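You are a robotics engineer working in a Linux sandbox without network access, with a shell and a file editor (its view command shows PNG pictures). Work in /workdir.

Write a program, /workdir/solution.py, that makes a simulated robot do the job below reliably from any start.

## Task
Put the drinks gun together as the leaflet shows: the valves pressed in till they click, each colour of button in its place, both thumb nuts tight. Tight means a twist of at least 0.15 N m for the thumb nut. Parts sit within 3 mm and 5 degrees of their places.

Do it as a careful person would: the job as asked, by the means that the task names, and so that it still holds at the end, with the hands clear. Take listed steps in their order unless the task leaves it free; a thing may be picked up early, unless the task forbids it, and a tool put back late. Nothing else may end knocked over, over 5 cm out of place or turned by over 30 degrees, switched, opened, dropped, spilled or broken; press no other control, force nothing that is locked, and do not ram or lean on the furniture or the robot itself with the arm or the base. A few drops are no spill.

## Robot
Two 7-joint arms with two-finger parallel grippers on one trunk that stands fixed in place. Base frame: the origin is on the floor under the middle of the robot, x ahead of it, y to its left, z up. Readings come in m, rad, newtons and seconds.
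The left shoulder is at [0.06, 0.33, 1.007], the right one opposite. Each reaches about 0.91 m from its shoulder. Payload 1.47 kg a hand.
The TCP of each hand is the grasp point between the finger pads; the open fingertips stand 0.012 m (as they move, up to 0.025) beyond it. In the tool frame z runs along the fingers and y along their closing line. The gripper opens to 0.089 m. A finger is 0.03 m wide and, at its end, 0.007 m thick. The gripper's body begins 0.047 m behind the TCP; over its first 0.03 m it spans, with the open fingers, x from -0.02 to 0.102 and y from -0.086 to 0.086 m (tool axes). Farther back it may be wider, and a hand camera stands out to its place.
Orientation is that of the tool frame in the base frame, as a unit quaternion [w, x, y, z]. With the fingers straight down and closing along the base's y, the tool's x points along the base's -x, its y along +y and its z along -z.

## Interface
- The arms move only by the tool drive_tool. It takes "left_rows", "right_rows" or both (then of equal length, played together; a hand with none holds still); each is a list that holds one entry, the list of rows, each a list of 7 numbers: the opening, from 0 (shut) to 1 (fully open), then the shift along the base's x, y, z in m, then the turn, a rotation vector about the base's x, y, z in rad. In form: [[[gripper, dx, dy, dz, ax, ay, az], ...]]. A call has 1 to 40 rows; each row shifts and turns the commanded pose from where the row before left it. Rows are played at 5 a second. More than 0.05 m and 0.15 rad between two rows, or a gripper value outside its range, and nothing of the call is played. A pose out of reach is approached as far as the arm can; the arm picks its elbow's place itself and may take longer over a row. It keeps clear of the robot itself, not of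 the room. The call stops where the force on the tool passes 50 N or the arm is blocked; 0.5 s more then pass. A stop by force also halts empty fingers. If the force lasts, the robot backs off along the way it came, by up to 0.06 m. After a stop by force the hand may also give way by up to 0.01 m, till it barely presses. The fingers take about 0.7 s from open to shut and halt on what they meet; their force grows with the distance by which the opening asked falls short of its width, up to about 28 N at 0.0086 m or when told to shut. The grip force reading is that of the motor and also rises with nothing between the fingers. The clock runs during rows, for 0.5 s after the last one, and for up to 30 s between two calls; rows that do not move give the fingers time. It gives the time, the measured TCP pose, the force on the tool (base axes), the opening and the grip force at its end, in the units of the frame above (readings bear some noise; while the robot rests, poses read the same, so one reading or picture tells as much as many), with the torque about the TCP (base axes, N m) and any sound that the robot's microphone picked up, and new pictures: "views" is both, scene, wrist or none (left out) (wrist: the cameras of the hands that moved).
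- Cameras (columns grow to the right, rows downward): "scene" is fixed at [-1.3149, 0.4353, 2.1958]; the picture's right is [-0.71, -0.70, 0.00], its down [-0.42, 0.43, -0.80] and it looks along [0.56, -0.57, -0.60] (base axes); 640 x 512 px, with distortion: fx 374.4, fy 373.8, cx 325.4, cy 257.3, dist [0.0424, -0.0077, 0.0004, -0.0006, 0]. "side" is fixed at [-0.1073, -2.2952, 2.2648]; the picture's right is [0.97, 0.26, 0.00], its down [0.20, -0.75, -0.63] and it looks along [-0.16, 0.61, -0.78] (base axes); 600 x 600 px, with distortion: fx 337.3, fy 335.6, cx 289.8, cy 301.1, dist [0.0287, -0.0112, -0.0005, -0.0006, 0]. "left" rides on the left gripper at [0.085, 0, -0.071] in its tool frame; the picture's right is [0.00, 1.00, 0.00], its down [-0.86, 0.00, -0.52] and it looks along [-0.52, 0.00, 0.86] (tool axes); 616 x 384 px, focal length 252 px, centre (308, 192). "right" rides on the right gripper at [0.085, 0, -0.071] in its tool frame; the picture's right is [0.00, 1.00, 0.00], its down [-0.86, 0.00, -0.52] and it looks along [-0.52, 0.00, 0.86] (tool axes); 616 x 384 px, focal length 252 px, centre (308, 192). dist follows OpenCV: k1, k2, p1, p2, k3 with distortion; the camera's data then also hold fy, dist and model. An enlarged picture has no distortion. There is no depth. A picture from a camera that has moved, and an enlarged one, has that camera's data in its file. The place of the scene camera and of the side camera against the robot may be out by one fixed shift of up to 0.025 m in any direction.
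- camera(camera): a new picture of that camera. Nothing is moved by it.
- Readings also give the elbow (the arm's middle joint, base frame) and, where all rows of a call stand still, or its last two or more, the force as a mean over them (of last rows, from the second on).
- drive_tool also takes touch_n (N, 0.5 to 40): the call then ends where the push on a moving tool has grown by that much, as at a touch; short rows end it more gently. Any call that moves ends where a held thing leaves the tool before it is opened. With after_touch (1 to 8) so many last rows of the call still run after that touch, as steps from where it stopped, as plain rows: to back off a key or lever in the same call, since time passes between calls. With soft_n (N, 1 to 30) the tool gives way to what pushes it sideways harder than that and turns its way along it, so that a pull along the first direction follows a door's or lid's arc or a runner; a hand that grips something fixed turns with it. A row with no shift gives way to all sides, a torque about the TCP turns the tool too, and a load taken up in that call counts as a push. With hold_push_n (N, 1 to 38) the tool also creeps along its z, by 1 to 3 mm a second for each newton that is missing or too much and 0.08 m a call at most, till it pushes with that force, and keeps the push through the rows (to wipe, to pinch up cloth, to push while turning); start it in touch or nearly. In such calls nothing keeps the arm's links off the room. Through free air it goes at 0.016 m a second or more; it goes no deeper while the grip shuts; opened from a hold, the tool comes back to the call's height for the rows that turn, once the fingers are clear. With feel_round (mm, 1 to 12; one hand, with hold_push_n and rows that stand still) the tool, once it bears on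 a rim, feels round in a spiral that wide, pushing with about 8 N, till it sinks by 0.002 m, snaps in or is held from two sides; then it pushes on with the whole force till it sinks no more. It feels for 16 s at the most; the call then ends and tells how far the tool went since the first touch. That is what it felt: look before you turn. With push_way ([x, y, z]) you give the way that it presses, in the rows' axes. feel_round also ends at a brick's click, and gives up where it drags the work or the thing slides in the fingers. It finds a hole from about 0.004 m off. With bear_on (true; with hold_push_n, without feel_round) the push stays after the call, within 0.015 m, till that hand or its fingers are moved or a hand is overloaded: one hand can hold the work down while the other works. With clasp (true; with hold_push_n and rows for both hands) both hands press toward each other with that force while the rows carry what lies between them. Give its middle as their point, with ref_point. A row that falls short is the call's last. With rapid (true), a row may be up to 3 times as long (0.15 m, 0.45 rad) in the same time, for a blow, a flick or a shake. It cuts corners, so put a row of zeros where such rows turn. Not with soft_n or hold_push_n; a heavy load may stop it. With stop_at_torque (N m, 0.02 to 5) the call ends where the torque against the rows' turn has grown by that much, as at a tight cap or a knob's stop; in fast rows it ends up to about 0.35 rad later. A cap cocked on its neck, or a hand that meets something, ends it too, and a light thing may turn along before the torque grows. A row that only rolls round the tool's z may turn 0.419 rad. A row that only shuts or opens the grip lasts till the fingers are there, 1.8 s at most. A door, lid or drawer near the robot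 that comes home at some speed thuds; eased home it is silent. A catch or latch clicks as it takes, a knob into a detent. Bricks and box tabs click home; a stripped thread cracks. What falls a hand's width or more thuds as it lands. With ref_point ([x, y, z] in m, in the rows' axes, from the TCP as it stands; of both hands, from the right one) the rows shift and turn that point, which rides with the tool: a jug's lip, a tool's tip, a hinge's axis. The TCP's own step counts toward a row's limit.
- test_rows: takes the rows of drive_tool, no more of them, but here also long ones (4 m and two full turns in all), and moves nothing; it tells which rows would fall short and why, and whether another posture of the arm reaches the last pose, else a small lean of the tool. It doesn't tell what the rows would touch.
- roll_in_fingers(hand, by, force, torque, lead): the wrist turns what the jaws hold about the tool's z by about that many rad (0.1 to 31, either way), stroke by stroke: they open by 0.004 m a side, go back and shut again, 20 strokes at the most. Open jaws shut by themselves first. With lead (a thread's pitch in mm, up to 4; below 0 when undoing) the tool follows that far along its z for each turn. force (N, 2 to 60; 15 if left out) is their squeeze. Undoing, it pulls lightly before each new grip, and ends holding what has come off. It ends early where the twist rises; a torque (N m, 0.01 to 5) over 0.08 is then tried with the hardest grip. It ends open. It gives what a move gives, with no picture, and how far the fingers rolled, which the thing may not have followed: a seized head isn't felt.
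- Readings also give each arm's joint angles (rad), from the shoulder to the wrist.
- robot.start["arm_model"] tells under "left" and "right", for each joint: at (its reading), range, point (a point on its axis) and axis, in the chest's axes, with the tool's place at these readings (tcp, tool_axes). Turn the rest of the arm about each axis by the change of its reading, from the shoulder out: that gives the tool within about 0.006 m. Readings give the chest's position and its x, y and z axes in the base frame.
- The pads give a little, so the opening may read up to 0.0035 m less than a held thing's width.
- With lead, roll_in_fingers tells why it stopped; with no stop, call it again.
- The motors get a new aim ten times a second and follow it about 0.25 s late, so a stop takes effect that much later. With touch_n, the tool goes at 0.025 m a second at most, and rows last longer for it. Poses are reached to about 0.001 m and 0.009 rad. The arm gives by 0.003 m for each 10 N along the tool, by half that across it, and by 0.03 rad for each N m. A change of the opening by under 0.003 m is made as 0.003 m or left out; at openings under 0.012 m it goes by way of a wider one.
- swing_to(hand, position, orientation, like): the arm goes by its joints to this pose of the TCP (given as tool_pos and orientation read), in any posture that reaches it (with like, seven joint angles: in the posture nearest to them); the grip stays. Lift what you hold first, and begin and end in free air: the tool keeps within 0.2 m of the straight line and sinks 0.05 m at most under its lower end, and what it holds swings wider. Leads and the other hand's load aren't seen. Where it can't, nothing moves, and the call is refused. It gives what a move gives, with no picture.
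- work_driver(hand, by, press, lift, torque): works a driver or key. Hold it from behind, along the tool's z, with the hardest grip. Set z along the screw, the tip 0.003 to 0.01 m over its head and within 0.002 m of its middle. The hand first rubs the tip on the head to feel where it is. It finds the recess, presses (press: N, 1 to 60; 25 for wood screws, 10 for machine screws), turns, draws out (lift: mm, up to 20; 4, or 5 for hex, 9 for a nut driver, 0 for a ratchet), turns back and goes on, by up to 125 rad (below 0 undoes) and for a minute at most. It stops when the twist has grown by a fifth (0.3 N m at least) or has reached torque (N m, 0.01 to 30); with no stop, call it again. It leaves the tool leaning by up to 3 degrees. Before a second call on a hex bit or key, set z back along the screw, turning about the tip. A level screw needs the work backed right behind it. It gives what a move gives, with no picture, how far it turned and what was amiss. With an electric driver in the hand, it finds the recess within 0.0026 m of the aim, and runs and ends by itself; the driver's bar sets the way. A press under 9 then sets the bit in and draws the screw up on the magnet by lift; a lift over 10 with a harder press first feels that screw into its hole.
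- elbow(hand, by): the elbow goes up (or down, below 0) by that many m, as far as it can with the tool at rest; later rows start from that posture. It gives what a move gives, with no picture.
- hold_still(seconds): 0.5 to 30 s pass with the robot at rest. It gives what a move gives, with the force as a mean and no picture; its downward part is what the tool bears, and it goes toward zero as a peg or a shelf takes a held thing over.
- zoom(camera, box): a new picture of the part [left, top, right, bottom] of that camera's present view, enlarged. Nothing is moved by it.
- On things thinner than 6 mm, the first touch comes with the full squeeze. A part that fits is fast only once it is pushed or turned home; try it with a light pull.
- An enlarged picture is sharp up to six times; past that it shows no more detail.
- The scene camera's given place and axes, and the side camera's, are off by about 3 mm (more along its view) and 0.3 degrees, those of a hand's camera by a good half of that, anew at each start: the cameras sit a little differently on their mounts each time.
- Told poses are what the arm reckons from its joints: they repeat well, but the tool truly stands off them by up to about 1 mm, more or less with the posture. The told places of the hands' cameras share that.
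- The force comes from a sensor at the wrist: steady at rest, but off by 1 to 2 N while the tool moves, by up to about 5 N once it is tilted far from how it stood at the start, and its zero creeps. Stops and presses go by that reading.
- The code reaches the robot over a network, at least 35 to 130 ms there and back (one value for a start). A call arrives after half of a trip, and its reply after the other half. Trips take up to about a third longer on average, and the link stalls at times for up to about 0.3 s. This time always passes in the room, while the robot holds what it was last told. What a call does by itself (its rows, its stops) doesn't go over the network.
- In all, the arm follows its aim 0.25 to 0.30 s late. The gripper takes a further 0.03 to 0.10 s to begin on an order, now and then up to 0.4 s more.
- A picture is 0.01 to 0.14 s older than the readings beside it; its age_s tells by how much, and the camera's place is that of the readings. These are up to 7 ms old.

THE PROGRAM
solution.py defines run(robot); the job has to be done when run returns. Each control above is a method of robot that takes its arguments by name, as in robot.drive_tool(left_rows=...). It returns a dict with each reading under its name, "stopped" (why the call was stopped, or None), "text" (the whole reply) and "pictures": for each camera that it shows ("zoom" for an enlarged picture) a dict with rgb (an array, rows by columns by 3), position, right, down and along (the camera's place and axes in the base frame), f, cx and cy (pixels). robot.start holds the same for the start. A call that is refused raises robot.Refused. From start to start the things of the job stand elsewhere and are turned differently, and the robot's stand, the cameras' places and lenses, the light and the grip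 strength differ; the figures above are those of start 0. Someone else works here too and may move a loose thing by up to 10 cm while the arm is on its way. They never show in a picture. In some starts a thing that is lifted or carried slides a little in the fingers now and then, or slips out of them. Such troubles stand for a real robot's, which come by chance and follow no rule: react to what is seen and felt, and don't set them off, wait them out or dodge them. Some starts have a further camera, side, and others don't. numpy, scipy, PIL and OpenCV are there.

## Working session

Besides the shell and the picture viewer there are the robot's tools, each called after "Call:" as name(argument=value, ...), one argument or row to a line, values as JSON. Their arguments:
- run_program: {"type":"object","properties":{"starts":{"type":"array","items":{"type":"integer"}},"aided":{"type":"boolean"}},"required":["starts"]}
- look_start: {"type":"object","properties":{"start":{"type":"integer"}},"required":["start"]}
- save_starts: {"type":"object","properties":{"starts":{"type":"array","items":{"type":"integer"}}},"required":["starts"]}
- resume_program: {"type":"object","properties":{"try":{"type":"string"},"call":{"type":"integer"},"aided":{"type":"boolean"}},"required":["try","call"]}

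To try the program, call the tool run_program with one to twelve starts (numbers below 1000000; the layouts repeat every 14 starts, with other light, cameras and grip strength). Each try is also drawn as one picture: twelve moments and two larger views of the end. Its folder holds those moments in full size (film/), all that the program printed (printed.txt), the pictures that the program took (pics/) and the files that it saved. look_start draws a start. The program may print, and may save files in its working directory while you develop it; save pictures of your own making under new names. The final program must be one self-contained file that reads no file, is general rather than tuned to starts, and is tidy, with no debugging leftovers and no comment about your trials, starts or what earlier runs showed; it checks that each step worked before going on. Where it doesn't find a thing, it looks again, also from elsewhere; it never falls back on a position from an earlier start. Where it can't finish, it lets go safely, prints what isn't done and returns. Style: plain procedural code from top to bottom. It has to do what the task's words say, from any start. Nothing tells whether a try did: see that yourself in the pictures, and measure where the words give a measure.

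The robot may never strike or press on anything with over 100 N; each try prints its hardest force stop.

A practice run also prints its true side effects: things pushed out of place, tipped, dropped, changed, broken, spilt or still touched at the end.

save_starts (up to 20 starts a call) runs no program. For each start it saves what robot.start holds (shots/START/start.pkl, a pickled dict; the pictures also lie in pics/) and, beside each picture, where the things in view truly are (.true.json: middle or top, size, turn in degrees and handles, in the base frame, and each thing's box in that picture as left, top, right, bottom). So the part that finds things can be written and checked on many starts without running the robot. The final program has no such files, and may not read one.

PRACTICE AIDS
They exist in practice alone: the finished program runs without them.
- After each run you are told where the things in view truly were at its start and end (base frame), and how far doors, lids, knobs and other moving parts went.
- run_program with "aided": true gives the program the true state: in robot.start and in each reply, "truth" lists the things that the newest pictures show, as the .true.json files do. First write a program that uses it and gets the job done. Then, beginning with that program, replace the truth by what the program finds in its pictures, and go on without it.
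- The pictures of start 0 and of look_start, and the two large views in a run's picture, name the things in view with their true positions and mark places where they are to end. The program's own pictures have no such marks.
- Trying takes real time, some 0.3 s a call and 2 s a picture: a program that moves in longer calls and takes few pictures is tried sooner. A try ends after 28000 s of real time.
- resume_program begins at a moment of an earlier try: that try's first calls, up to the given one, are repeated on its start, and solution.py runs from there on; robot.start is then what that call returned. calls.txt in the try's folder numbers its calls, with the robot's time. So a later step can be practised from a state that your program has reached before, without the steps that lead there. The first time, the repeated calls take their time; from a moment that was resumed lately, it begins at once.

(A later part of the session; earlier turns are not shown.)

```bash
cd /workdir; ls; wc -l src/*; cat x13.py; cat build.py; cat L
```

```text
L
build.py
data
dev.py
devhooks.py
ed.py
geo.py
lib0.py
mont.py
pics
runs
shots
show.py
solution.py
src
src_old
src_v1
src_v2
start0
t1.py
t10.py
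t11.py
t12.py
t13.py
t14.py
t15.py
t16.py
t17.py
t2.py
t3.py
t4.py
t5.py
t6.py
t7.py
t8.py
t9.py
x1.py
x10.py
x11.py
x12.py
x13.py
x2.py
x3.py
x4.py
x5.py
x6.py
x7.py
x8.py
x9.py
xlib.py
  132 src/a_head.py
  121 src/b_vis.py
  323 src/c_models.py
  175 src/d_motion.py
  207 src/e_plan.py
  153 src/f_search.py
  193 src/g_handle.py
  143 src/g_stray.py
  167 src/g_tip.py
  260 src/h_job.py
 1874 total
# stress test: let go of parts at a random moment after the lift
_rng = np.random.default_rng()
_timer = [None]; _done = set(); P_DROP = 0.8
_play, _take = play, take
def print(*a, **k):
    import builtins
    if k.get('file'): builtins.print(*a, **k)
def take(part, plan):
    _timer[0] = None
    _take(part, plan)
    key = len(state['built']), part['name']
    if key not in _done:
        _done.add(key)
        if _rng.random() < P_DROP: _timer[0] = int(_rng.integers(0, 19))
def play(hand, rows, **options):
    if _timer[0] is not None and state['held'] and state['jaws'][hand] == 0:
        if _timer[0] < len(rows):
            k = _timer[0]; _timer[0] = None
            w = (state['held']['width'] + 0.004) / FULL_OPENING
            rows = [list(r) for r in rows] + [row(hand)] * 3
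            for r in rows[k:k + 3]: r[0] = w
            rows = rows[:40]
            log('DROP', state['held']['name'], k, len(rows))
            _play(hand, rows, **options)
            raise Trouble('dropped')
        _timer[0] -= len(rows)
    return _play(hand, rows, **options)
_fetch = fetch
_none = [0]
class Skip(Exception): pass
def fetch(part, seats):
    try:
        return _fetch(part, seats)
    except Trouble as t:
        if 'no hand' in str(t):
            _pk.dump({k: v for k, v in state.items() if k not in ('robot', 'first_views')}, open(f'hard{_N[0]}.pkl', 'wb'))
            _none[0] += 1
            if _none[0] >= 2: raise Skip()
        raise
def run(robot):
    import builtins
    steps = [("valve", [bore]) for bore in BORES] + [("retainer", [np.zeros(3)])]
    steps += [(f"{colour} button", [bore]) for colour, bore in zip(LEAFLET_COLOURS, BORES)]
    steps += [("face plate", [np.zeros(3)]), ("nut", STUDS), ("nut", STUDS)]
    begin(robot)
    state["wanted"] = [name for name, _ in steps]
    find_gun(); feel_gun_height(); survey_kit(); checkpoint("b0")
    for name, places in steps:
        _none[0] = 0
        if kind_of(name) == 'button' and not any(k == 'valve' and np.allclose(s[:2], places[0][:2]) for k, s in state['built']): continue
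        try:
            install(name, places)
        except (Trouble, Skip) as t:
            builtins.print('FAILED', name, _N[0]); log('FAILED', name)
            if name in PLATES or name == 'valve': break
            state['wanted'].remove(name)
    stand_clear()
import sys, glob
src=''.join(open(f).read() for f in sorted(glob.glob('src/*.py')))
if sys.argv[1]=='final':
    src=''.join(l for l in src.splitlines(True) if '#DEV' not in l)
else:
    src+=open('devhooks.py').read()
    if sys.argv[1]!='dev': src+=''.join(open(a).read() for a in sys.argv[1:])
open('solution.py','w').write(src)
compile(src,'solution.py','exec')
#!/bin/bash
# L [run dir] : compact log
R=${1:-$(ls -d /workdir/runs/* | tail -1)}
sed -E 's/ j \[[^]]*\]//; s/  +/ /g' $R/log.txt
```

```bash
cd /workdir; cat src/a_head.py src/b_vis.py src/c_models.py
```

```text
"""Put the drinks gun together: valves, retainer plate, buttons, face plate, thumb nuts.

The hands work leaning forward with the camera on the upper side, so that it looks
straight down. Every part is measured just before it is taken, again in the fingers,
and once more in its place. Lengths are in metres, angles in radians.
"""
import contextlib
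import itertools

import cv2
import numpy as np
from scipy.ndimage import maximum_filter
from scipy.spatial.transform import Rotation

MM = 0.001
UP = np.array([0.0, 0.0, 1.0])
HANDS = ("left", "right")

# The hand and its camera, in the tool frame.
FULL_OPENING = 0.0887
CAMERA_PLACE = np.array([0.085, 0.0, -0.071])
CAMERA_AXES = np.array([[0.0, 1.0, 0.0], [-0.8563, 0.0, -0.5164], [-0.5164, 0.0, 0.8563]])
JOINT_STIFFNESS = np.array([1150.0, 1150, 770, 770, 770, 615, 615])
TOOL_GIVE = np.array([0.15, 0.15, 0.3]) * MM
EASY_POSTURE = np.array([0.0, -0.3, 0.0, 2.1, 0.0, 1.0, 0.0])

# The kit. Round parts are stacks of (radius, bottom, top). The gun's frame has its origin in
# the middle of its top face, x from the handle to the far stud and y to the left.
USUAL_TABLE_HEIGHT = 0.73
GUN_HEIGHT = 73.5 * MM
GUN_BLOCKS = np.array([  # middle x and y, half length and width, top, bottom
    [0, 0, 63, 28, 0, -25], [-118, 0, 56, 17, -1, -28], [-191, 0, 17, 11, -4, -26], [22, 0, 12, 12, -25, -58],
    [58, 0, 10, 35, -14, -74], [-54, 0, 14, 35, -14, -74], [-150, 0, 7, 18, -28, -74], [-47, 0, 118, 41, -69, -74],
    *[[x, y, 4, 4, -66, -74] for x in (0, -110) for y in (-32, 32)]]) * MM
STACKS = {"valve": np.array([[7.0, 0, 16], [5.0, 16, 31]]) * MM,
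          "button": np.array([[9.5, 0, 1.5], [8.0, 1.5, 17]]) * MM,
          "nut": np.array([[6.7, 0, 11], [11.5, 11, 22]]) * MM}
RINGS = {"valve": np.array([[6.0, 0], [7, 5], [7, 11]]) * MM,  # further circles that show: radius, height
         "button": np.array([[5.7, 0]]) * MM, "nut": np.array([[3.3, 0]]) * MM}
PLATES = {"retainer": {"thickness": 5 * MM, "hole": 5.9 * MM},
          "face plate": {"thickness": 10 * MM, "hole": 9.0 * MM}}
PLATE_HALF = np.array([62.0, 27.0]) * MM
REST_HEIGHT = 12 * MM
VALVE_IN_RACK = 4 * MM
BORES = np.array([[x, y, 0.0] for x in (25, 0, -25) for y in (12.5, -12.5)]) * MM
LEAFLET_COLOURS = ("red", "yellow", "green", "orange", "white", "blue")
PART_COLOURS = {"valve": ("white",), "button": LEAFLET_COLOURS, "nut": ("yellow", "orange")}
TINTS = {  # hue and its spread, least and most saturation, brightness in the shade; all against the table's grey
    "valve": (46, 20, 0.08, 0.25, 0.8), "nut": (40, 14, 0.6, 1, 0.25),
    "red button": (350, 20, 0.4, 1, 0.25), "yellow button": (53, 21, 0.5, 1, 0.4),
    "green button": (128, 52, 0.35, 1, 0.2), "orange button": (21, 11, 0.6, 1, 0.4),
    "white button": (0, 180, 0, 0.12, 1.4), "blue button": (235, 50, 0.4, 1, 0.2)}
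STUDS = np.array([[51.0, 0, 0], [-51.0, 0, 0]]) * MM
STUD_HEIGHT = 25 * MM
SEAT_HEIGHTS = {"valve": -15.5 * MM, "retainer": 0.0, "button": 7 * MM, "face plate": 5 * MM, "nut": 15.5 * MM}

# How each part is held: how high over its foot the pads' lowest corners lie and how far behind
# its middle, its width there, and the openings for taking it and for letting it go.
GRIPS = {kind: dict(zip(("height", "behind", "width", "take", "release"), np.array(values) * MM))
         for kind, values in {"valve": (18.5, 2, 10, 24, 14), "button": (8, 1, 16, 29, 20),
                              "nut": (12, 1, 23, 36, 29), "retainer": (-3, 4, 54, 62, 60),
                              "face plate": (-2, 4, 54, 62, 60)}.items()}

# How each part goes in, as heights over its seat: where it first meets the gun, how far down the fingers
# take it, where it is well in and where it will do on a second go; then the pushes (N) that it may need.
ENTRIES = {kind: dict(zip(("rim", "deepest", "well in", "will do"), np.array(heights) * MM), pushes=pushes)
           for kind, heights, pushes in (("valve", (15.5, 6, 8.5, 12.5), (8, 13, 17, 20)),
                                         ("retainer", (25, 4, 11, 11), (2, 3, 4)),
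                                         ("button", (8.5, 2, 5, 5), (4, 7, 12)),
                                         ("face plate", (20, 2, 11, 11), (3, 4, 4, 5, 6)),
                                         ("nut", (9.5, 4, 7.5, 7.5), (3,)))}
NUT_STROKE = 0.8
TILTS = (-0.35, -0.2, 0.0, 0.25, 0.5, 0.75, 0.95, 1.1, 1.2)

# Where the cameras look the table over: x and y of the place under the camera, its height, and the
# y and the span of the picture's middle. The last two of the usual views look under the gun.
USUAL_VIEWS = ((-0.015, -0.125, 0.3, -0.125, 0.27), (-0.195, -0.125, 0.3, -0.125, 0.27), (-0.03, -0.18, 0.19, 0, 0.17),
               (-0.03, 0.18, 0.19, 0, 0.17), (-0.195, 0.125, 0.3, 0.125, 0.27), (-0.015, 0.125, 0.3, 0.125, 0.27))
FURTHER_VIEWS = ((0.06, 0.25, 0.3, 0.25, 0.3), (-0.14, 0.25, 0.3, 0.25, 0.3), (-0.2, 0, 0.25, 0, 0.3),
                 (0.08, 0, 0.3, 0, 0.3), (0.06, -0.25, 0.3, -0.25, 0.3), (-0.14, -0.25, 0.3, -0.25, 0.3))

state = {}


class Trouble(Exception):
    """A step did not work out; the caller looks again and tries anew."""


# ---------------------------------------------------------------- geometry

def turn(vector):
    return Rotation.from_rotvec(vector).as_matrix()


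def about_z(angle):
    return turn(UP * angle)


def heading(yaw):
    return np.array([np.cos(yaw), np.sin(yaw), 0.0])


def yaw_of(axes):
    return np.arctan2(axes[1, 0], axes[0, 0])


def wrap(angle, period=2 * np.pi):
    return (angle + period / 2) % period - period / 2


def unit(vectors):
    return vectors / np.linalg.norm(vectors, axis=-1, keepdims=True)


def raised(pose, height):
    return pose[0] + height * UP, pose[1]


def on_gun(points):
    """Points of the gun's frame in the base frame."""
    return state["gun"][0] + np.asarray(points) @ state["gun"][1].T


def table_height():
    return state["gun"][0][2] - GUN_HEIGHT


def leaning(yaw, tilt, roll=0.0):
    """Tool axes: fingers down, their tips swung forward along yaw by tilt, the camera on top."""
    z = np.sin(tilt) * heading(yaw) - np.cos(tilt) * UP
    x = np.cos(tilt) * heading(yaw) + np.sin(tilt) * UP
    return turn(roll * heading(yaw)) @ np.column_stack([x, np.cross(z, x), z])


# ---------------------------------------------------------------- pictures

def prepared(raw, hand):
    """A hand camera's picture with the tool's pose and the camera's corrected place."""
    axes = np.array([raw["right"], raw["down"], raw["along"]], float)
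    tool = Rotation.from_matrix(axes.T @ CAMERA_AXES).as_matrix()
    tcp = np.array(raw["position"]) - tool @ state["told_mount"][hand] - state["sag"][hand] * UP
    return {"rgb": np.asarray(raw["rgb"], np.float32), "axes": axes, "f": raw["f"],
            "centre": np.array([raw["cx"], raw["cy"]]) - 0.5, "tool": tool, "tcp": tcp,
            "eye": tcp + tool @ state["mount"][hand]}


def project(pic, points):
    seen = (points - pic["eye"]) @ pic["axes"].T
    return pic["centre"] + pic["f"] * seen[..., :2] / np.maximum(seen[..., 2:], 1e-3)


def on_level(pic, pixels, z):
    """The points at height z that are seen at some pixels."""
    rays = (np.asarray(pixels) - pic["centre"]) / pic["f"] @ pic["axes"][:2] + pic["axes"][2]
    return pic["eye"] + rays * (z - pic["eye"][2]) / np.minimum(rays[..., 2:], -1e-3)


def sample(image, pixels):
    """Image values at an array of pixel places; zero outside the image."""
    flat = pixels.reshape(-1, 2).astype(np.float32)
    padded = np.resize(flat, (-(-len(flat) // 1024) * 1024, 2)).reshape(-1, 1024, 2)
    values = cv2.remap(image, padded, None, cv2.INTER_LINEAR)
    values = values.reshape((-1,) + image.shape[2:])[:len(flat)]
    return values.reshape(pixels.shape[:-1] + image.shape[2:])


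def edge_tensor(rgb, blur):
    """Products of the relative colour gradients, in units of a just clear edge."""
    smooth = cv2.GaussianBlur(rgb, (0, 0), blur)
    window = 2 * int(3 * blur) + 3
    level = cv2.dilate(smooth.mean(axis=2), np.ones((window, window), np.uint8))
    level = cv2.blur(level, (window, window))[..., None] + np.float32(10)
    gx = cv2.Sobel(smooth, cv2.CV_32F, 1, 0, ksize=1) / level
    gy = cv2.Sobel(smooth, cv2.CV_32F, 0, 1, ksize=1) / level
    tensor = np.dstack([(gx * gx).sum(2), (gx * gy).sum(2), (gy * gy).sum(2)])
    energy = tensor[..., 0] + tensor[..., 2]
    grain = np.sqrt(np.percentile(energy[energy > 0], 35)) if energy.any() else 0.0
    return tensor / np.float32(2.0 * grain + 0.05 / blur) ** 2


def edge_support(pic, points, tangents, blur):
    """How strongly the picture shows an edge at each model point, from 0 to 1."""
    if ("edges", blur) not in pic:
        pic["edges", blur] = edge_tensor(pic["rgb"], blur)
    pixels = project(pic, points)
    t = project(pic, points + 1e-4 * tangents) - pixels
    t /= np.linalg.norm(t, axis=-1, keepdims=True) + 1e-12
    j = sample(pic["edges", blur], pixels)
    across = j[..., 0] * t[..., 1] ** 2 - 2 * j[..., 1] * t[..., 0] * t[..., 1] + j[..., 2] * t[..., 0] ** 2
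    along = j[..., 0] + j[..., 2] - across
    strength = np.sqrt(np.maximum(across - 3 * along, 0.0))
    return strength / (strength + 1.0)


def line(a, b, count):
    a, b = np.array(a, float), np.array(b, float)
    return np.hstack([np.linspace(a, b, count), np.tile(unit(b - a), (count, 1))])


def circle(x, y, z, radius, count=36):
    a = np.arange(count) * 2 * np.pi / count
    zero = np.zeros(count)
    return np.column_stack([x + radius * np.cos(a), y + radius * np.sin(a), z + zero,
                            -np.sin(a), np.cos(a), zero])


def moved(model, place, axes):
    return np.hstack([model[:, :3] @ axes.T + place, model[:, 3:] @ axes.T])


def fit_edges(views, pivot, freedoms, step=0.5 * MM, polished=4):
    """Move an edge model (rows of point and tangent) till it lies on the edges of some pictures.

    views: (picture, model as seen there) each. freedoms: (shift direction, turn axis, range) each.
    Gives the shift, the turn about pivot and the edges' mean support.
    """
    shifts, spins, limits = (np.array(column, float) for column in zip(*freedoms))
    speeds = [np.cross(shifts[:, None] + np.cross(spins[:, None], model[:, :3] - pivot), unit(model[:, :3] - pic["eye"]))
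              for pic, model in views]
    steps = step / np.linalg.norm(np.hstack(speeds), axis=2).max(axis=1).clip(1e-3)

    def scores(trials, blur, most):
        rotations = Rotation.from_rotvec(trials @ spins).as_matrix().transpose(0, 2, 1)
        support = []
        for pic, model in views:
            pixel = (pivot - pic["eye"]) @ pic["axes"][2] / pic["f"]
            points = (model[:, :3] - pivot) @ rotations + (pivot + trials @ shifts)[:, None]
            support.append(edge_support(pic, points, model[:, 3:] @ rotations, np.clip(round(blur / pixel, 1), 1, most)))
        return np.hstack(support).mean(axis=1)

    grid = np.array(list(itertools.product(*[np.linspace(-r, r, 2 * int(np.ceil(r / s)) + 1)
                                             for r, s in zip(limits, steps)])))
    values = np.concatenate([scores(part, 0.6 * step, 5) for part in np.array_split(grid, 1 + len(grid) // 1000)])
    around = np.array(list(itertools.product((-1.0, 0.0, 1.0), repeat=len(freedoms)))) * steps
    tried, results = [], []
    for start in grid[np.argsort(-values)[:200]]:
        if len(tried) < polished and all(np.abs((start - other) / steps).max() >= 1.5 for other in tried):
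            tried.append(start)
            for scale in (0.6, 0.4, 0.3, 0.2, 0.15, 0.1, 0.07, 0.05, 0.03):
                trials = np.clip(start + scale * around, -limits - steps, limits + steps)
                local = scores(trials, 0.12 * MM, 2)
                start = trials[np.argmax(local)]
            results.append((local.max(), start))
    support, best = max(results, key=lambda result: result[0], default=(values.max(), grid[np.argmax(values)]))
    return best @ shifts, turn(best @ spins), float(support)


def slide(direction, limit):
    return direction, np.zeros(3), limit


def spin(axis, limit):
    return np.zeros(3), axis, limit


# ---------------------------------------------------------------- edge models

def rectangle(half, z, count=24):
    corners = [(half[0] * a, half[1] * b, z) for a, b in ((1, 1), (1, -1), (-1, -1), (-1, 1))]
    return np.vstack([line(a, b, count)[1:-1] for a, b in zip(corners, corners[1:] + corners[:1])])


def finger_model():
    """The edges of the fully open fingers in the tool frame."""
    edges = []
    for side in (1, -1):
        y, back = side * FULL_OPENING / 2, side * (FULL_OPENING / 2 + 7.5 * MM)
        edges += [line([-0.011, y, 0.011], [0.011, y, 0.011], 30),
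                  line([-0.01435, y, 0.008], [-0.01435, y, -0.02], 30),
                  line([0.01435, y, 0.008], [0.01435, y, -0.02], 20),
                  line([0.015, back, 0.006], [0.015, back, -0.018], 20)]
    return np.vstack(edges)


def work_model():
    """The edges of the gun, as far as it is built, that show from above."""
    built = [kind for kind, _ in state["built"]]
    plates = [kind for kind in built if kind in PLATES]
    if plates:
        edges = [rectangle(PLATE_HALF, SEAT_HEIGHTS[plates[-1]] + part_height(plates[-1]), 12)]
        edges += [circle(x, y, STUD_HEIGHT - 0.3 * MM, 2.8 * MM, 40) for x, y, _ in STUDS if "nut" not in built]
    else:
        edges = [rectangle(PLATE_HALF + 0.5 * MM, 0.0)]
    for index, (x, y, _) in enumerate(BORES):
        kind = "button" if index < built.count("button") else "valve" if index < built.count("valve") else None
        if kind:
            radius, _, top = STACKS[kind][-1] + [0, 0, SEAT_HEIGHTS[kind]]
            edges += [circle(x, y, top, radius - MM, 24), circle(x, y, top - MM, radius, 24)]
        else:
            edges += [circle(x, y, 0.0, 8.2 * MM, 24), circle(x, y, -MM, 7.2 * MM, 24)]
    return np.vstack(edges)


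def plate_model(name):
    """The top edges of a plate, from the middle of its underside."""
    top, radius = PLATES[name]["thickness"], PLATES[name]["hole"]
    return np.vstack([circle(x, y, top, radius, 24) for x, y, _ in BORES]
                     + [circle(x, y, top, 3.8 * MM, 14) for x, y, _ in STUDS] + [rectangle(PLATE_HALF, top)])


def sight_lines(points, eye, length, step):
    return points[:, None] + unit(eye - points)[:, None] * np.arange(0.7 * MM, length, step)[:, None]


def round_model(kind, eye, place, axes):
    """The edges of a round part that can be seen from eye."""
    stack = STACKS[kind]
    eye = (eye - place) @ axes
    edges = [circle(0, 0, z, radius) for radius, z in [*RINGS[kind], (stack[-1, 0] - MM, stack[-1, 2])]]
    for radius, bottom, top in stack:
        rim = top - MM if top - bottom > 3 * MM else top
        edges += [circle(0, 0, rim, radius, 48), circle(0, 0, bottom, radius)]
        off_axis = np.hypot(eye[0], eye[1])
        count = int((rim - bottom) * off_axis / np.linalg.norm(eye) / (0.7 * MM))
        if count > 1 and off_axis > radius:
            for side in (1, -1):
                foot = radius * heading(np.arctan2(eye[1], eye[0]) + side * np.arccos(radius / off_axis))
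                edges.append(line(foot + bottom * UP, foot + rim * UP, count))
    edges = np.vstack(edges)
    sight = sight_lines(edges[:, :3], eye, 0.035, 0.7 * MM)
    hidden = np.zeros(len(edges), bool)
    for radius, bottom, top in stack:
        inside = np.hypot(sight[..., 0], sight[..., 1]) < radius - 0.2 * MM
        hidden |= (inside & (sight[..., 2] > bottom) & (sight[..., 2] < top - MM)).any(axis=1)
    return moved(edges[~hidden], place, axes)


def part_model(kind, eye, place, axes):
    return moved(plate_model(kind), place, axes) if kind in PLATES else round_model(kind, eye, place, axes)


def part_height(kind):
    return PLATES[kind]["thickness"] if kind in PLATES else STACKS[kind][-1, 2]


def part_points(kind):
    """Points on a part's outline, in its own frame."""
    if kind in PLATES:
        return np.vstack([rectangle(PLATE_HALF * share, 0.0) for share in (1.0, 0.6, 0.2)])[:, :3]
    return np.vstack([circle(0, 0, z, radius, 16) for radius, *ends in STACKS[kind] for z in ends])[:, :3]


def fingertip(opening):
    """How far the fingertips stand beyond the TCP: the fingers swing on 55 mm links."""
    return np.sqrt(0.055 ** 2 - (opening / 2 - 0.0089) ** 2) - 0.030


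def corner_pose(point, yaw, tilt, opening, roll=0.0):
    """The tool's pose with the middle between the pads' lowest corners at point."""
    axes = leaning(yaw, tilt, roll)
    return point - axes @ [-0.015 if tilt >= 0 else 0.015, 0, fingertip(opening)], axes


def behind_fingers(pic, points):
    sight = (sight_lines(points, pic["eye"], 0.3, 2 * MM) - pic["tcp"]) @ pic["tool"]
    out = np.abs(sight[..., 1]) - pic["opening"] / 2
    back = fingertip(pic["opening"]) - sight[..., 2]
    thickness = np.interp(back, [0, 0.006, 0.03, 0.06], [0.009, 0.014, 0.018, 0.05])
    return ((out > -0.6 * MM) & (out < thickness) & (np.abs(sight[..., 0]) < 0.016) & (back > -MM)).any(axis=1)


def in_view(pic, model):
    """The part of a model that is in the picture and not behind the fingers."""
    pixels = project(pic, model[:, :3])
    inside = ((pixels > 3) & (pixels < np.array(pic["rgb"].shape[1::-1]) - 3)).all(axis=1)
    return model[inside & ~behind_fingers(pic, model[:, :3])]


# ---------------------------------------------------------------- finding things

def plan_view(pic, z, cell=0.8 * MM, reach=0.4):
    """The picture laid out on the level z: a map of colours and the base x, y of its corner."""
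    height, width = pic["rgb"].shape[:2]
    below = on_level(pic, (width / 2, height / 2), z)[:2]
    frame = [on_level(pic, (u, v), z)[:2] for u in (0, width) for v in (0, height)]
    low = np.maximum(np.min(frame, axis=0), below - reach)
    high = np.minimum(np.max(frame, axis=0), below + reach)
    xs, ys = np.meshgrid(np.arange(low[0], high[0], cell), np.arange(low[1], high[1], cell))
    pixels = project(pic, np.dstack([xs, ys, np.full(xs.shape, z)])).astype(np.float32)
    return {"rgb": cv2.remap(pic["rgb"], pixels, None, cv2.INTER_LINEAR), "corner": low, "cell": cell, "z": z}


def ring_map(view, radius):
    """For each place of a plan view, how well a circle of this radius is drawn round it."""
    if "lines" not in view:
        tensor = edge_tensor(view["rgb"], 1.0)
        energy = tensor[..., 0] + tensor[..., 2] + np.float32(1e-6)
        weight = np.sqrt(energy) / (np.sqrt(energy) + 1) / energy
        view["lines"] = (tensor[..., 0] - tensor[..., 2]) * weight, 2 * tensor[..., 1] * weight
    r = radius / view["cell"]
    y, x = np.mgrid[-int(r) - 3:int(r) + 4, -int(r) - 3:int(r) + 4]
    band = np.exp(-0.5 * ((np.hypot(x, y) - r) / 0.8) ** 2)
    band /= band.sum()
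    angle = 2 * np.arctan2(y, x)
    return (cv2.filter2D(view["lines"][0], -1, (band * np.cos(angle)).astype(np.float32))
            + cv2.filter2D(view["lines"][1], -1, (band * np.sin(angle)).astype(np.float32)))


def peaks(view, score, least, most=150):
    rows, columns = np.nonzero((score == maximum_filter(score, 9)) & (score > least))
    order = np.argsort(-score[rows, columns])[:most]
    places = view["corner"] + view["cell"] * np.column_stack([columns, rows])[order]
    return np.column_stack([places, np.full(len(places), view["z"])]), score[rows, columns][order]


def hole_patterns(pic, z, radius):
    """Places and yaws, best first, at which the six-hole pattern shows on the level z."""
    view = plan_view(pic, z)
    rings = ring_map(view, radius)
    seeds, _ = peaks(view, rings, 0.15)
    rings = cv2.dilate(rings, np.ones((3, 3), np.uint8))
    yaws = np.radians(np.arange(0, 360, 2.0))
    turns = Rotation.from_rotvec(yaws[:, None] * UP).as_matrix().transpose(0, 2, 1)
    found = []
    for seed in seeds:
        holes = seed + (BORES - BORES[2]) @ turns
        values = sample(rings, (holes[..., :2] - view["corner"]) / view["cell"])
        values = 0.5 * values.mean(axis=1) + 0.5 * np.sort(values, axis=1)[:, 1]
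        best = np.argmax(values)
        found.append((float(values[best]), holes[best].mean(axis=0), yaws[best]))
    return sorted((f for f in found if f[0] > 0.2), key=lambda f: -f[0])[:6]


def greyed(pic):
    """The picture's colours with the table's grey as (1, 1, 1)."""
    if "greyed" not in pic:
        pixels = pic["rgb"][::4, ::4].reshape(-1, 3)
        top = pixels.max(axis=1)
        dull = pixels[(top - pixels.min(axis=1) < 0.25 * top) & (top > 0.6 * np.median(top)) & (top < 245)]
        pic["greyed"] = pic["rgb"] / (np.median(dull if len(dull) > 50 else pixels, axis=0) + 1)
    return pic["greyed"]


def colours_at(pic, points):
    return sample(greyed(pic), project(pic, points))


def likeness(pic, name):
    """For each pixel, from 0 to 1, how well it has the colour of the part of this name."""
    if ("like", name) not in pic:
        middle, spread, palest, deepest, bright = TINTS[name]
        hue, saturation, value = cv2.split(cv2.cvtColor(cv2.GaussianBlur(greyed(pic), (0, 0), 1.2), cv2.COLOR_RGB2HSV))
        fitting = (np.abs(wrap(hue - middle, 360)) <= spread) & (saturation >= palest) & (saturation <= deepest)
        pic["like", name] = fitting * np.clip(2 * value / bright - 1, 0, 1)
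    return pic["like", name]


def novelty(pic, before):
    """For each pixel, from 0 to 1, how far it differs from an earlier picture taken from the same place."""
    now, old = (np.log(cv2.GaussianBlur(greyed(each), (0, 0), 1.0) + 0.15) for each in (pic, before))
    rows, columns = np.indices(now.shape[:2])
    old = sample(old, project(before, on_level(pic, np.dstack([columns, rows]), table_height())))
    near = np.ones((5, 5), np.uint8)
    return np.clip(np.maximum(now - cv2.dilate(old, near), cv2.erode(old, near) - now).max(axis=2) / 0.15, 0, 1)


def disc(place, radius):
    return np.vstack([circle(*place, share * radius, 20)[:, :3] for share in (0.35, 0.6, 0.8, 1.0)])


def colour_name(pic, points):
    hue, saturation, value = cv2.cvtColor(np.float32([colours_at(pic, points)]), cv2.COLOR_RGB2HSV)[0].T
    vivid = saturation >= np.median(saturation)
    if np.median(saturation[vivid]) < 0.27:
        return "white" if np.percentile(value, 70) > 1.12 else "grey"
    mean_hue = np.degrees(np.angle(np.exp(1j * np.radians(hue[vivid])).mean())) % 360
    return ("red", "orange", "yellow", "green", "blue", "red")[np.searchsorted([10, 32, 75, 180, 290], mean_hue)]


def colour_of(pic, kind, place):
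    """The colour of an upright round part's top."""
    radius, _, top = STACKS[kind][-1]
    return colour_name(pic, disc(place + top * UP, radius - 1.5 * MM))


def evenness(pic, kind, place):
    """The share of the rim of an upright round part's top that is of one colour."""
    radius, _, top = STACKS[kind][-1]
    rim = colours_at(pic, circle(*(place + top * UP), radius - 1.3 * MM, 40)[:, :3])
    usual = np.median(rim, axis=0)
    return np.mean(np.linalg.norm(rim - usual, axis=1) < 0.22 * np.linalg.norm(usual))


def label_yaw(pic, place, near):
    """Which way is up on a button's label: of the two readings, the one nearer to this yaw."""
    grid = np.mgrid[-26:27, -26:27].reshape(2, -1).T * 0.25 * MM
    grid = grid[np.hypot(*grid.T) < 6.5 * MM]
    shade = colours_at(pic, place + np.column_stack([grid, np.full(len(grid), part_height("button"))])).sum(axis=1)
    ink = np.abs(shade - np.median(shade[np.hypot(*grid.T) > 5.5 * MM]))
    ink = (ink - 0.25 * ink.max()).clip(0)
    along = np.angle(ink @ (grid[:, 0] + 1j * grid[:, 1]) ** 2) / 2
    return near + wrap(along + np.pi / 2 - near, np.pi)


def middle_of(kind, place, axes):
    return place + axes[:, 2] * part_height(kind) / 2


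def fit_part(pics, kind, place, axes, freedoms, step=0.5 * MM, polished=4):
    """Fit a part's edges near a pose. Gives the new pose and the edges' support."""
    views = [(pic, in_view(pic, part_model(kind, pic["eye"], place, axes))) for pic in pics]
    if min(len(model) for _, model in views) < 30:
        return (place, axes), 0.0
    middle = middle_of(kind, place, axes)
    shift, rotation, support = fit_edges(views, middle, freedoms, step, polished)
    return (middle + shift + rotation @ (place - middle), rotation @ axes), support


def kind_of(name):
    return "button" if name.endswith("button") else name


def match_part(pics, name, start, freedoms, **options):
    """Fit a part near a pose. Gives the new pose and how well the edges and the colour agree with it."""
    kind = kind_of(name)
    (place, axes), support = fit_part(pics, kind, *start, freedoms, **options)
    if kind in STACKS:
        inner = middle_of(kind, place, axes) + 0.6 * (part_points(kind) - UP * part_height(kind) / 2) @ axes.T
        support *= min(1.0, 0.5 + 0.7 * np.mean([sample(likeness(pic, name), project(pic, inner)) for pic in pics]))
    return (place, axes), support


def level_slides(limit):
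    return [slide(axis, limit) for axis in np.eye(3)[:2]]


def in_kit_area(place, margin=0.0):
    x, y, _ = (place - state["gun"][0]) @ state["gun"][1]
    return -0.31 < x < 0.11 + margin and abs(y) < 0.33 + margin


def racks_in(pic):
    """The blue valve rack, as a block, if all of it shows."""
    view = plan_view(pic, table_height() + REST_HEIGHT)
    red, _, blue = cv2.GaussianBlur(view["rgb"], (0, 0), 1.0).transpose(2, 0, 1)
    outlines = cv2.findContours(np.uint8(blue > 1.45 * red + 4), cv2.RETR_EXTERNAL, cv2.CHAIN_APPROX_SIMPLE)[0]
    racks = []
    for middle, size, angle in map(cv2.minAreaRect, outlines):
        place, half = view["corner"] + view["cell"] * np.array(middle), view["cell"] * np.array(size) / 2
        if min(half) > 0.025 and max(half) < 0.08:
            racks.append(block(place, np.radians(angle), half, view["z"]))
    return racks


def plates_in(pic):
    found = []
    for kind, plate in PLATES.items():
        level = table_height() + REST_HEIGHT
        for _, place, yaw in hole_patterns(pic, level + plate["thickness"], plate["hole"])[:2]:
            start = np.append(place[:2], level), about_z(yaw)
            freedoms = level_slides(2 * MM) + [slide(UP, 6 * MM), spin(UP, 0.04)]
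            fitted, support = fit_part([pic], kind, *start, freedoms, step=1.2 * MM)
            if support > 0.6 and in_kit_area(place):
                found.append({"kind": kind, "name": kind, "pose": fitted, "support": support})
    return found


def round_parts_in(pic):
    """The valves, buttons and nuts that stand upright on the table or in the rack."""
    found = []
    for kind, stack in STACKS.items():
        level = table_height() + (VALVE_IN_RACK if kind == "valve" else 0.0)
        view = plan_view(pic, level + stack[-1, 2] - MM)
        for place in peaks(view, ring_map(view, stack[-1, 0] - 0.3 * MM), 0.18, 24)[0]:
            place[2] = level
            colour = colour_of(pic, kind, place)
            if colour not in PART_COLOURS[kind] or not in_kit_area(place):
                continue
            (place, axes), support = fit_part([pic], kind, place, np.eye(3), level_slides(1.5 * MM))
            if support < 0.53 or evenness(pic, kind, place) < 0.6:
                continue
            if kind == "button":
                axes = about_z(label_yaw(pic, place, yaw_of(state["gun"][1])))
            name = f"{colour} button" if kind == "button" else kind
            found.append({"kind": kind, "name": name, "pose": (place, axes), "support": support})
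    return found
```

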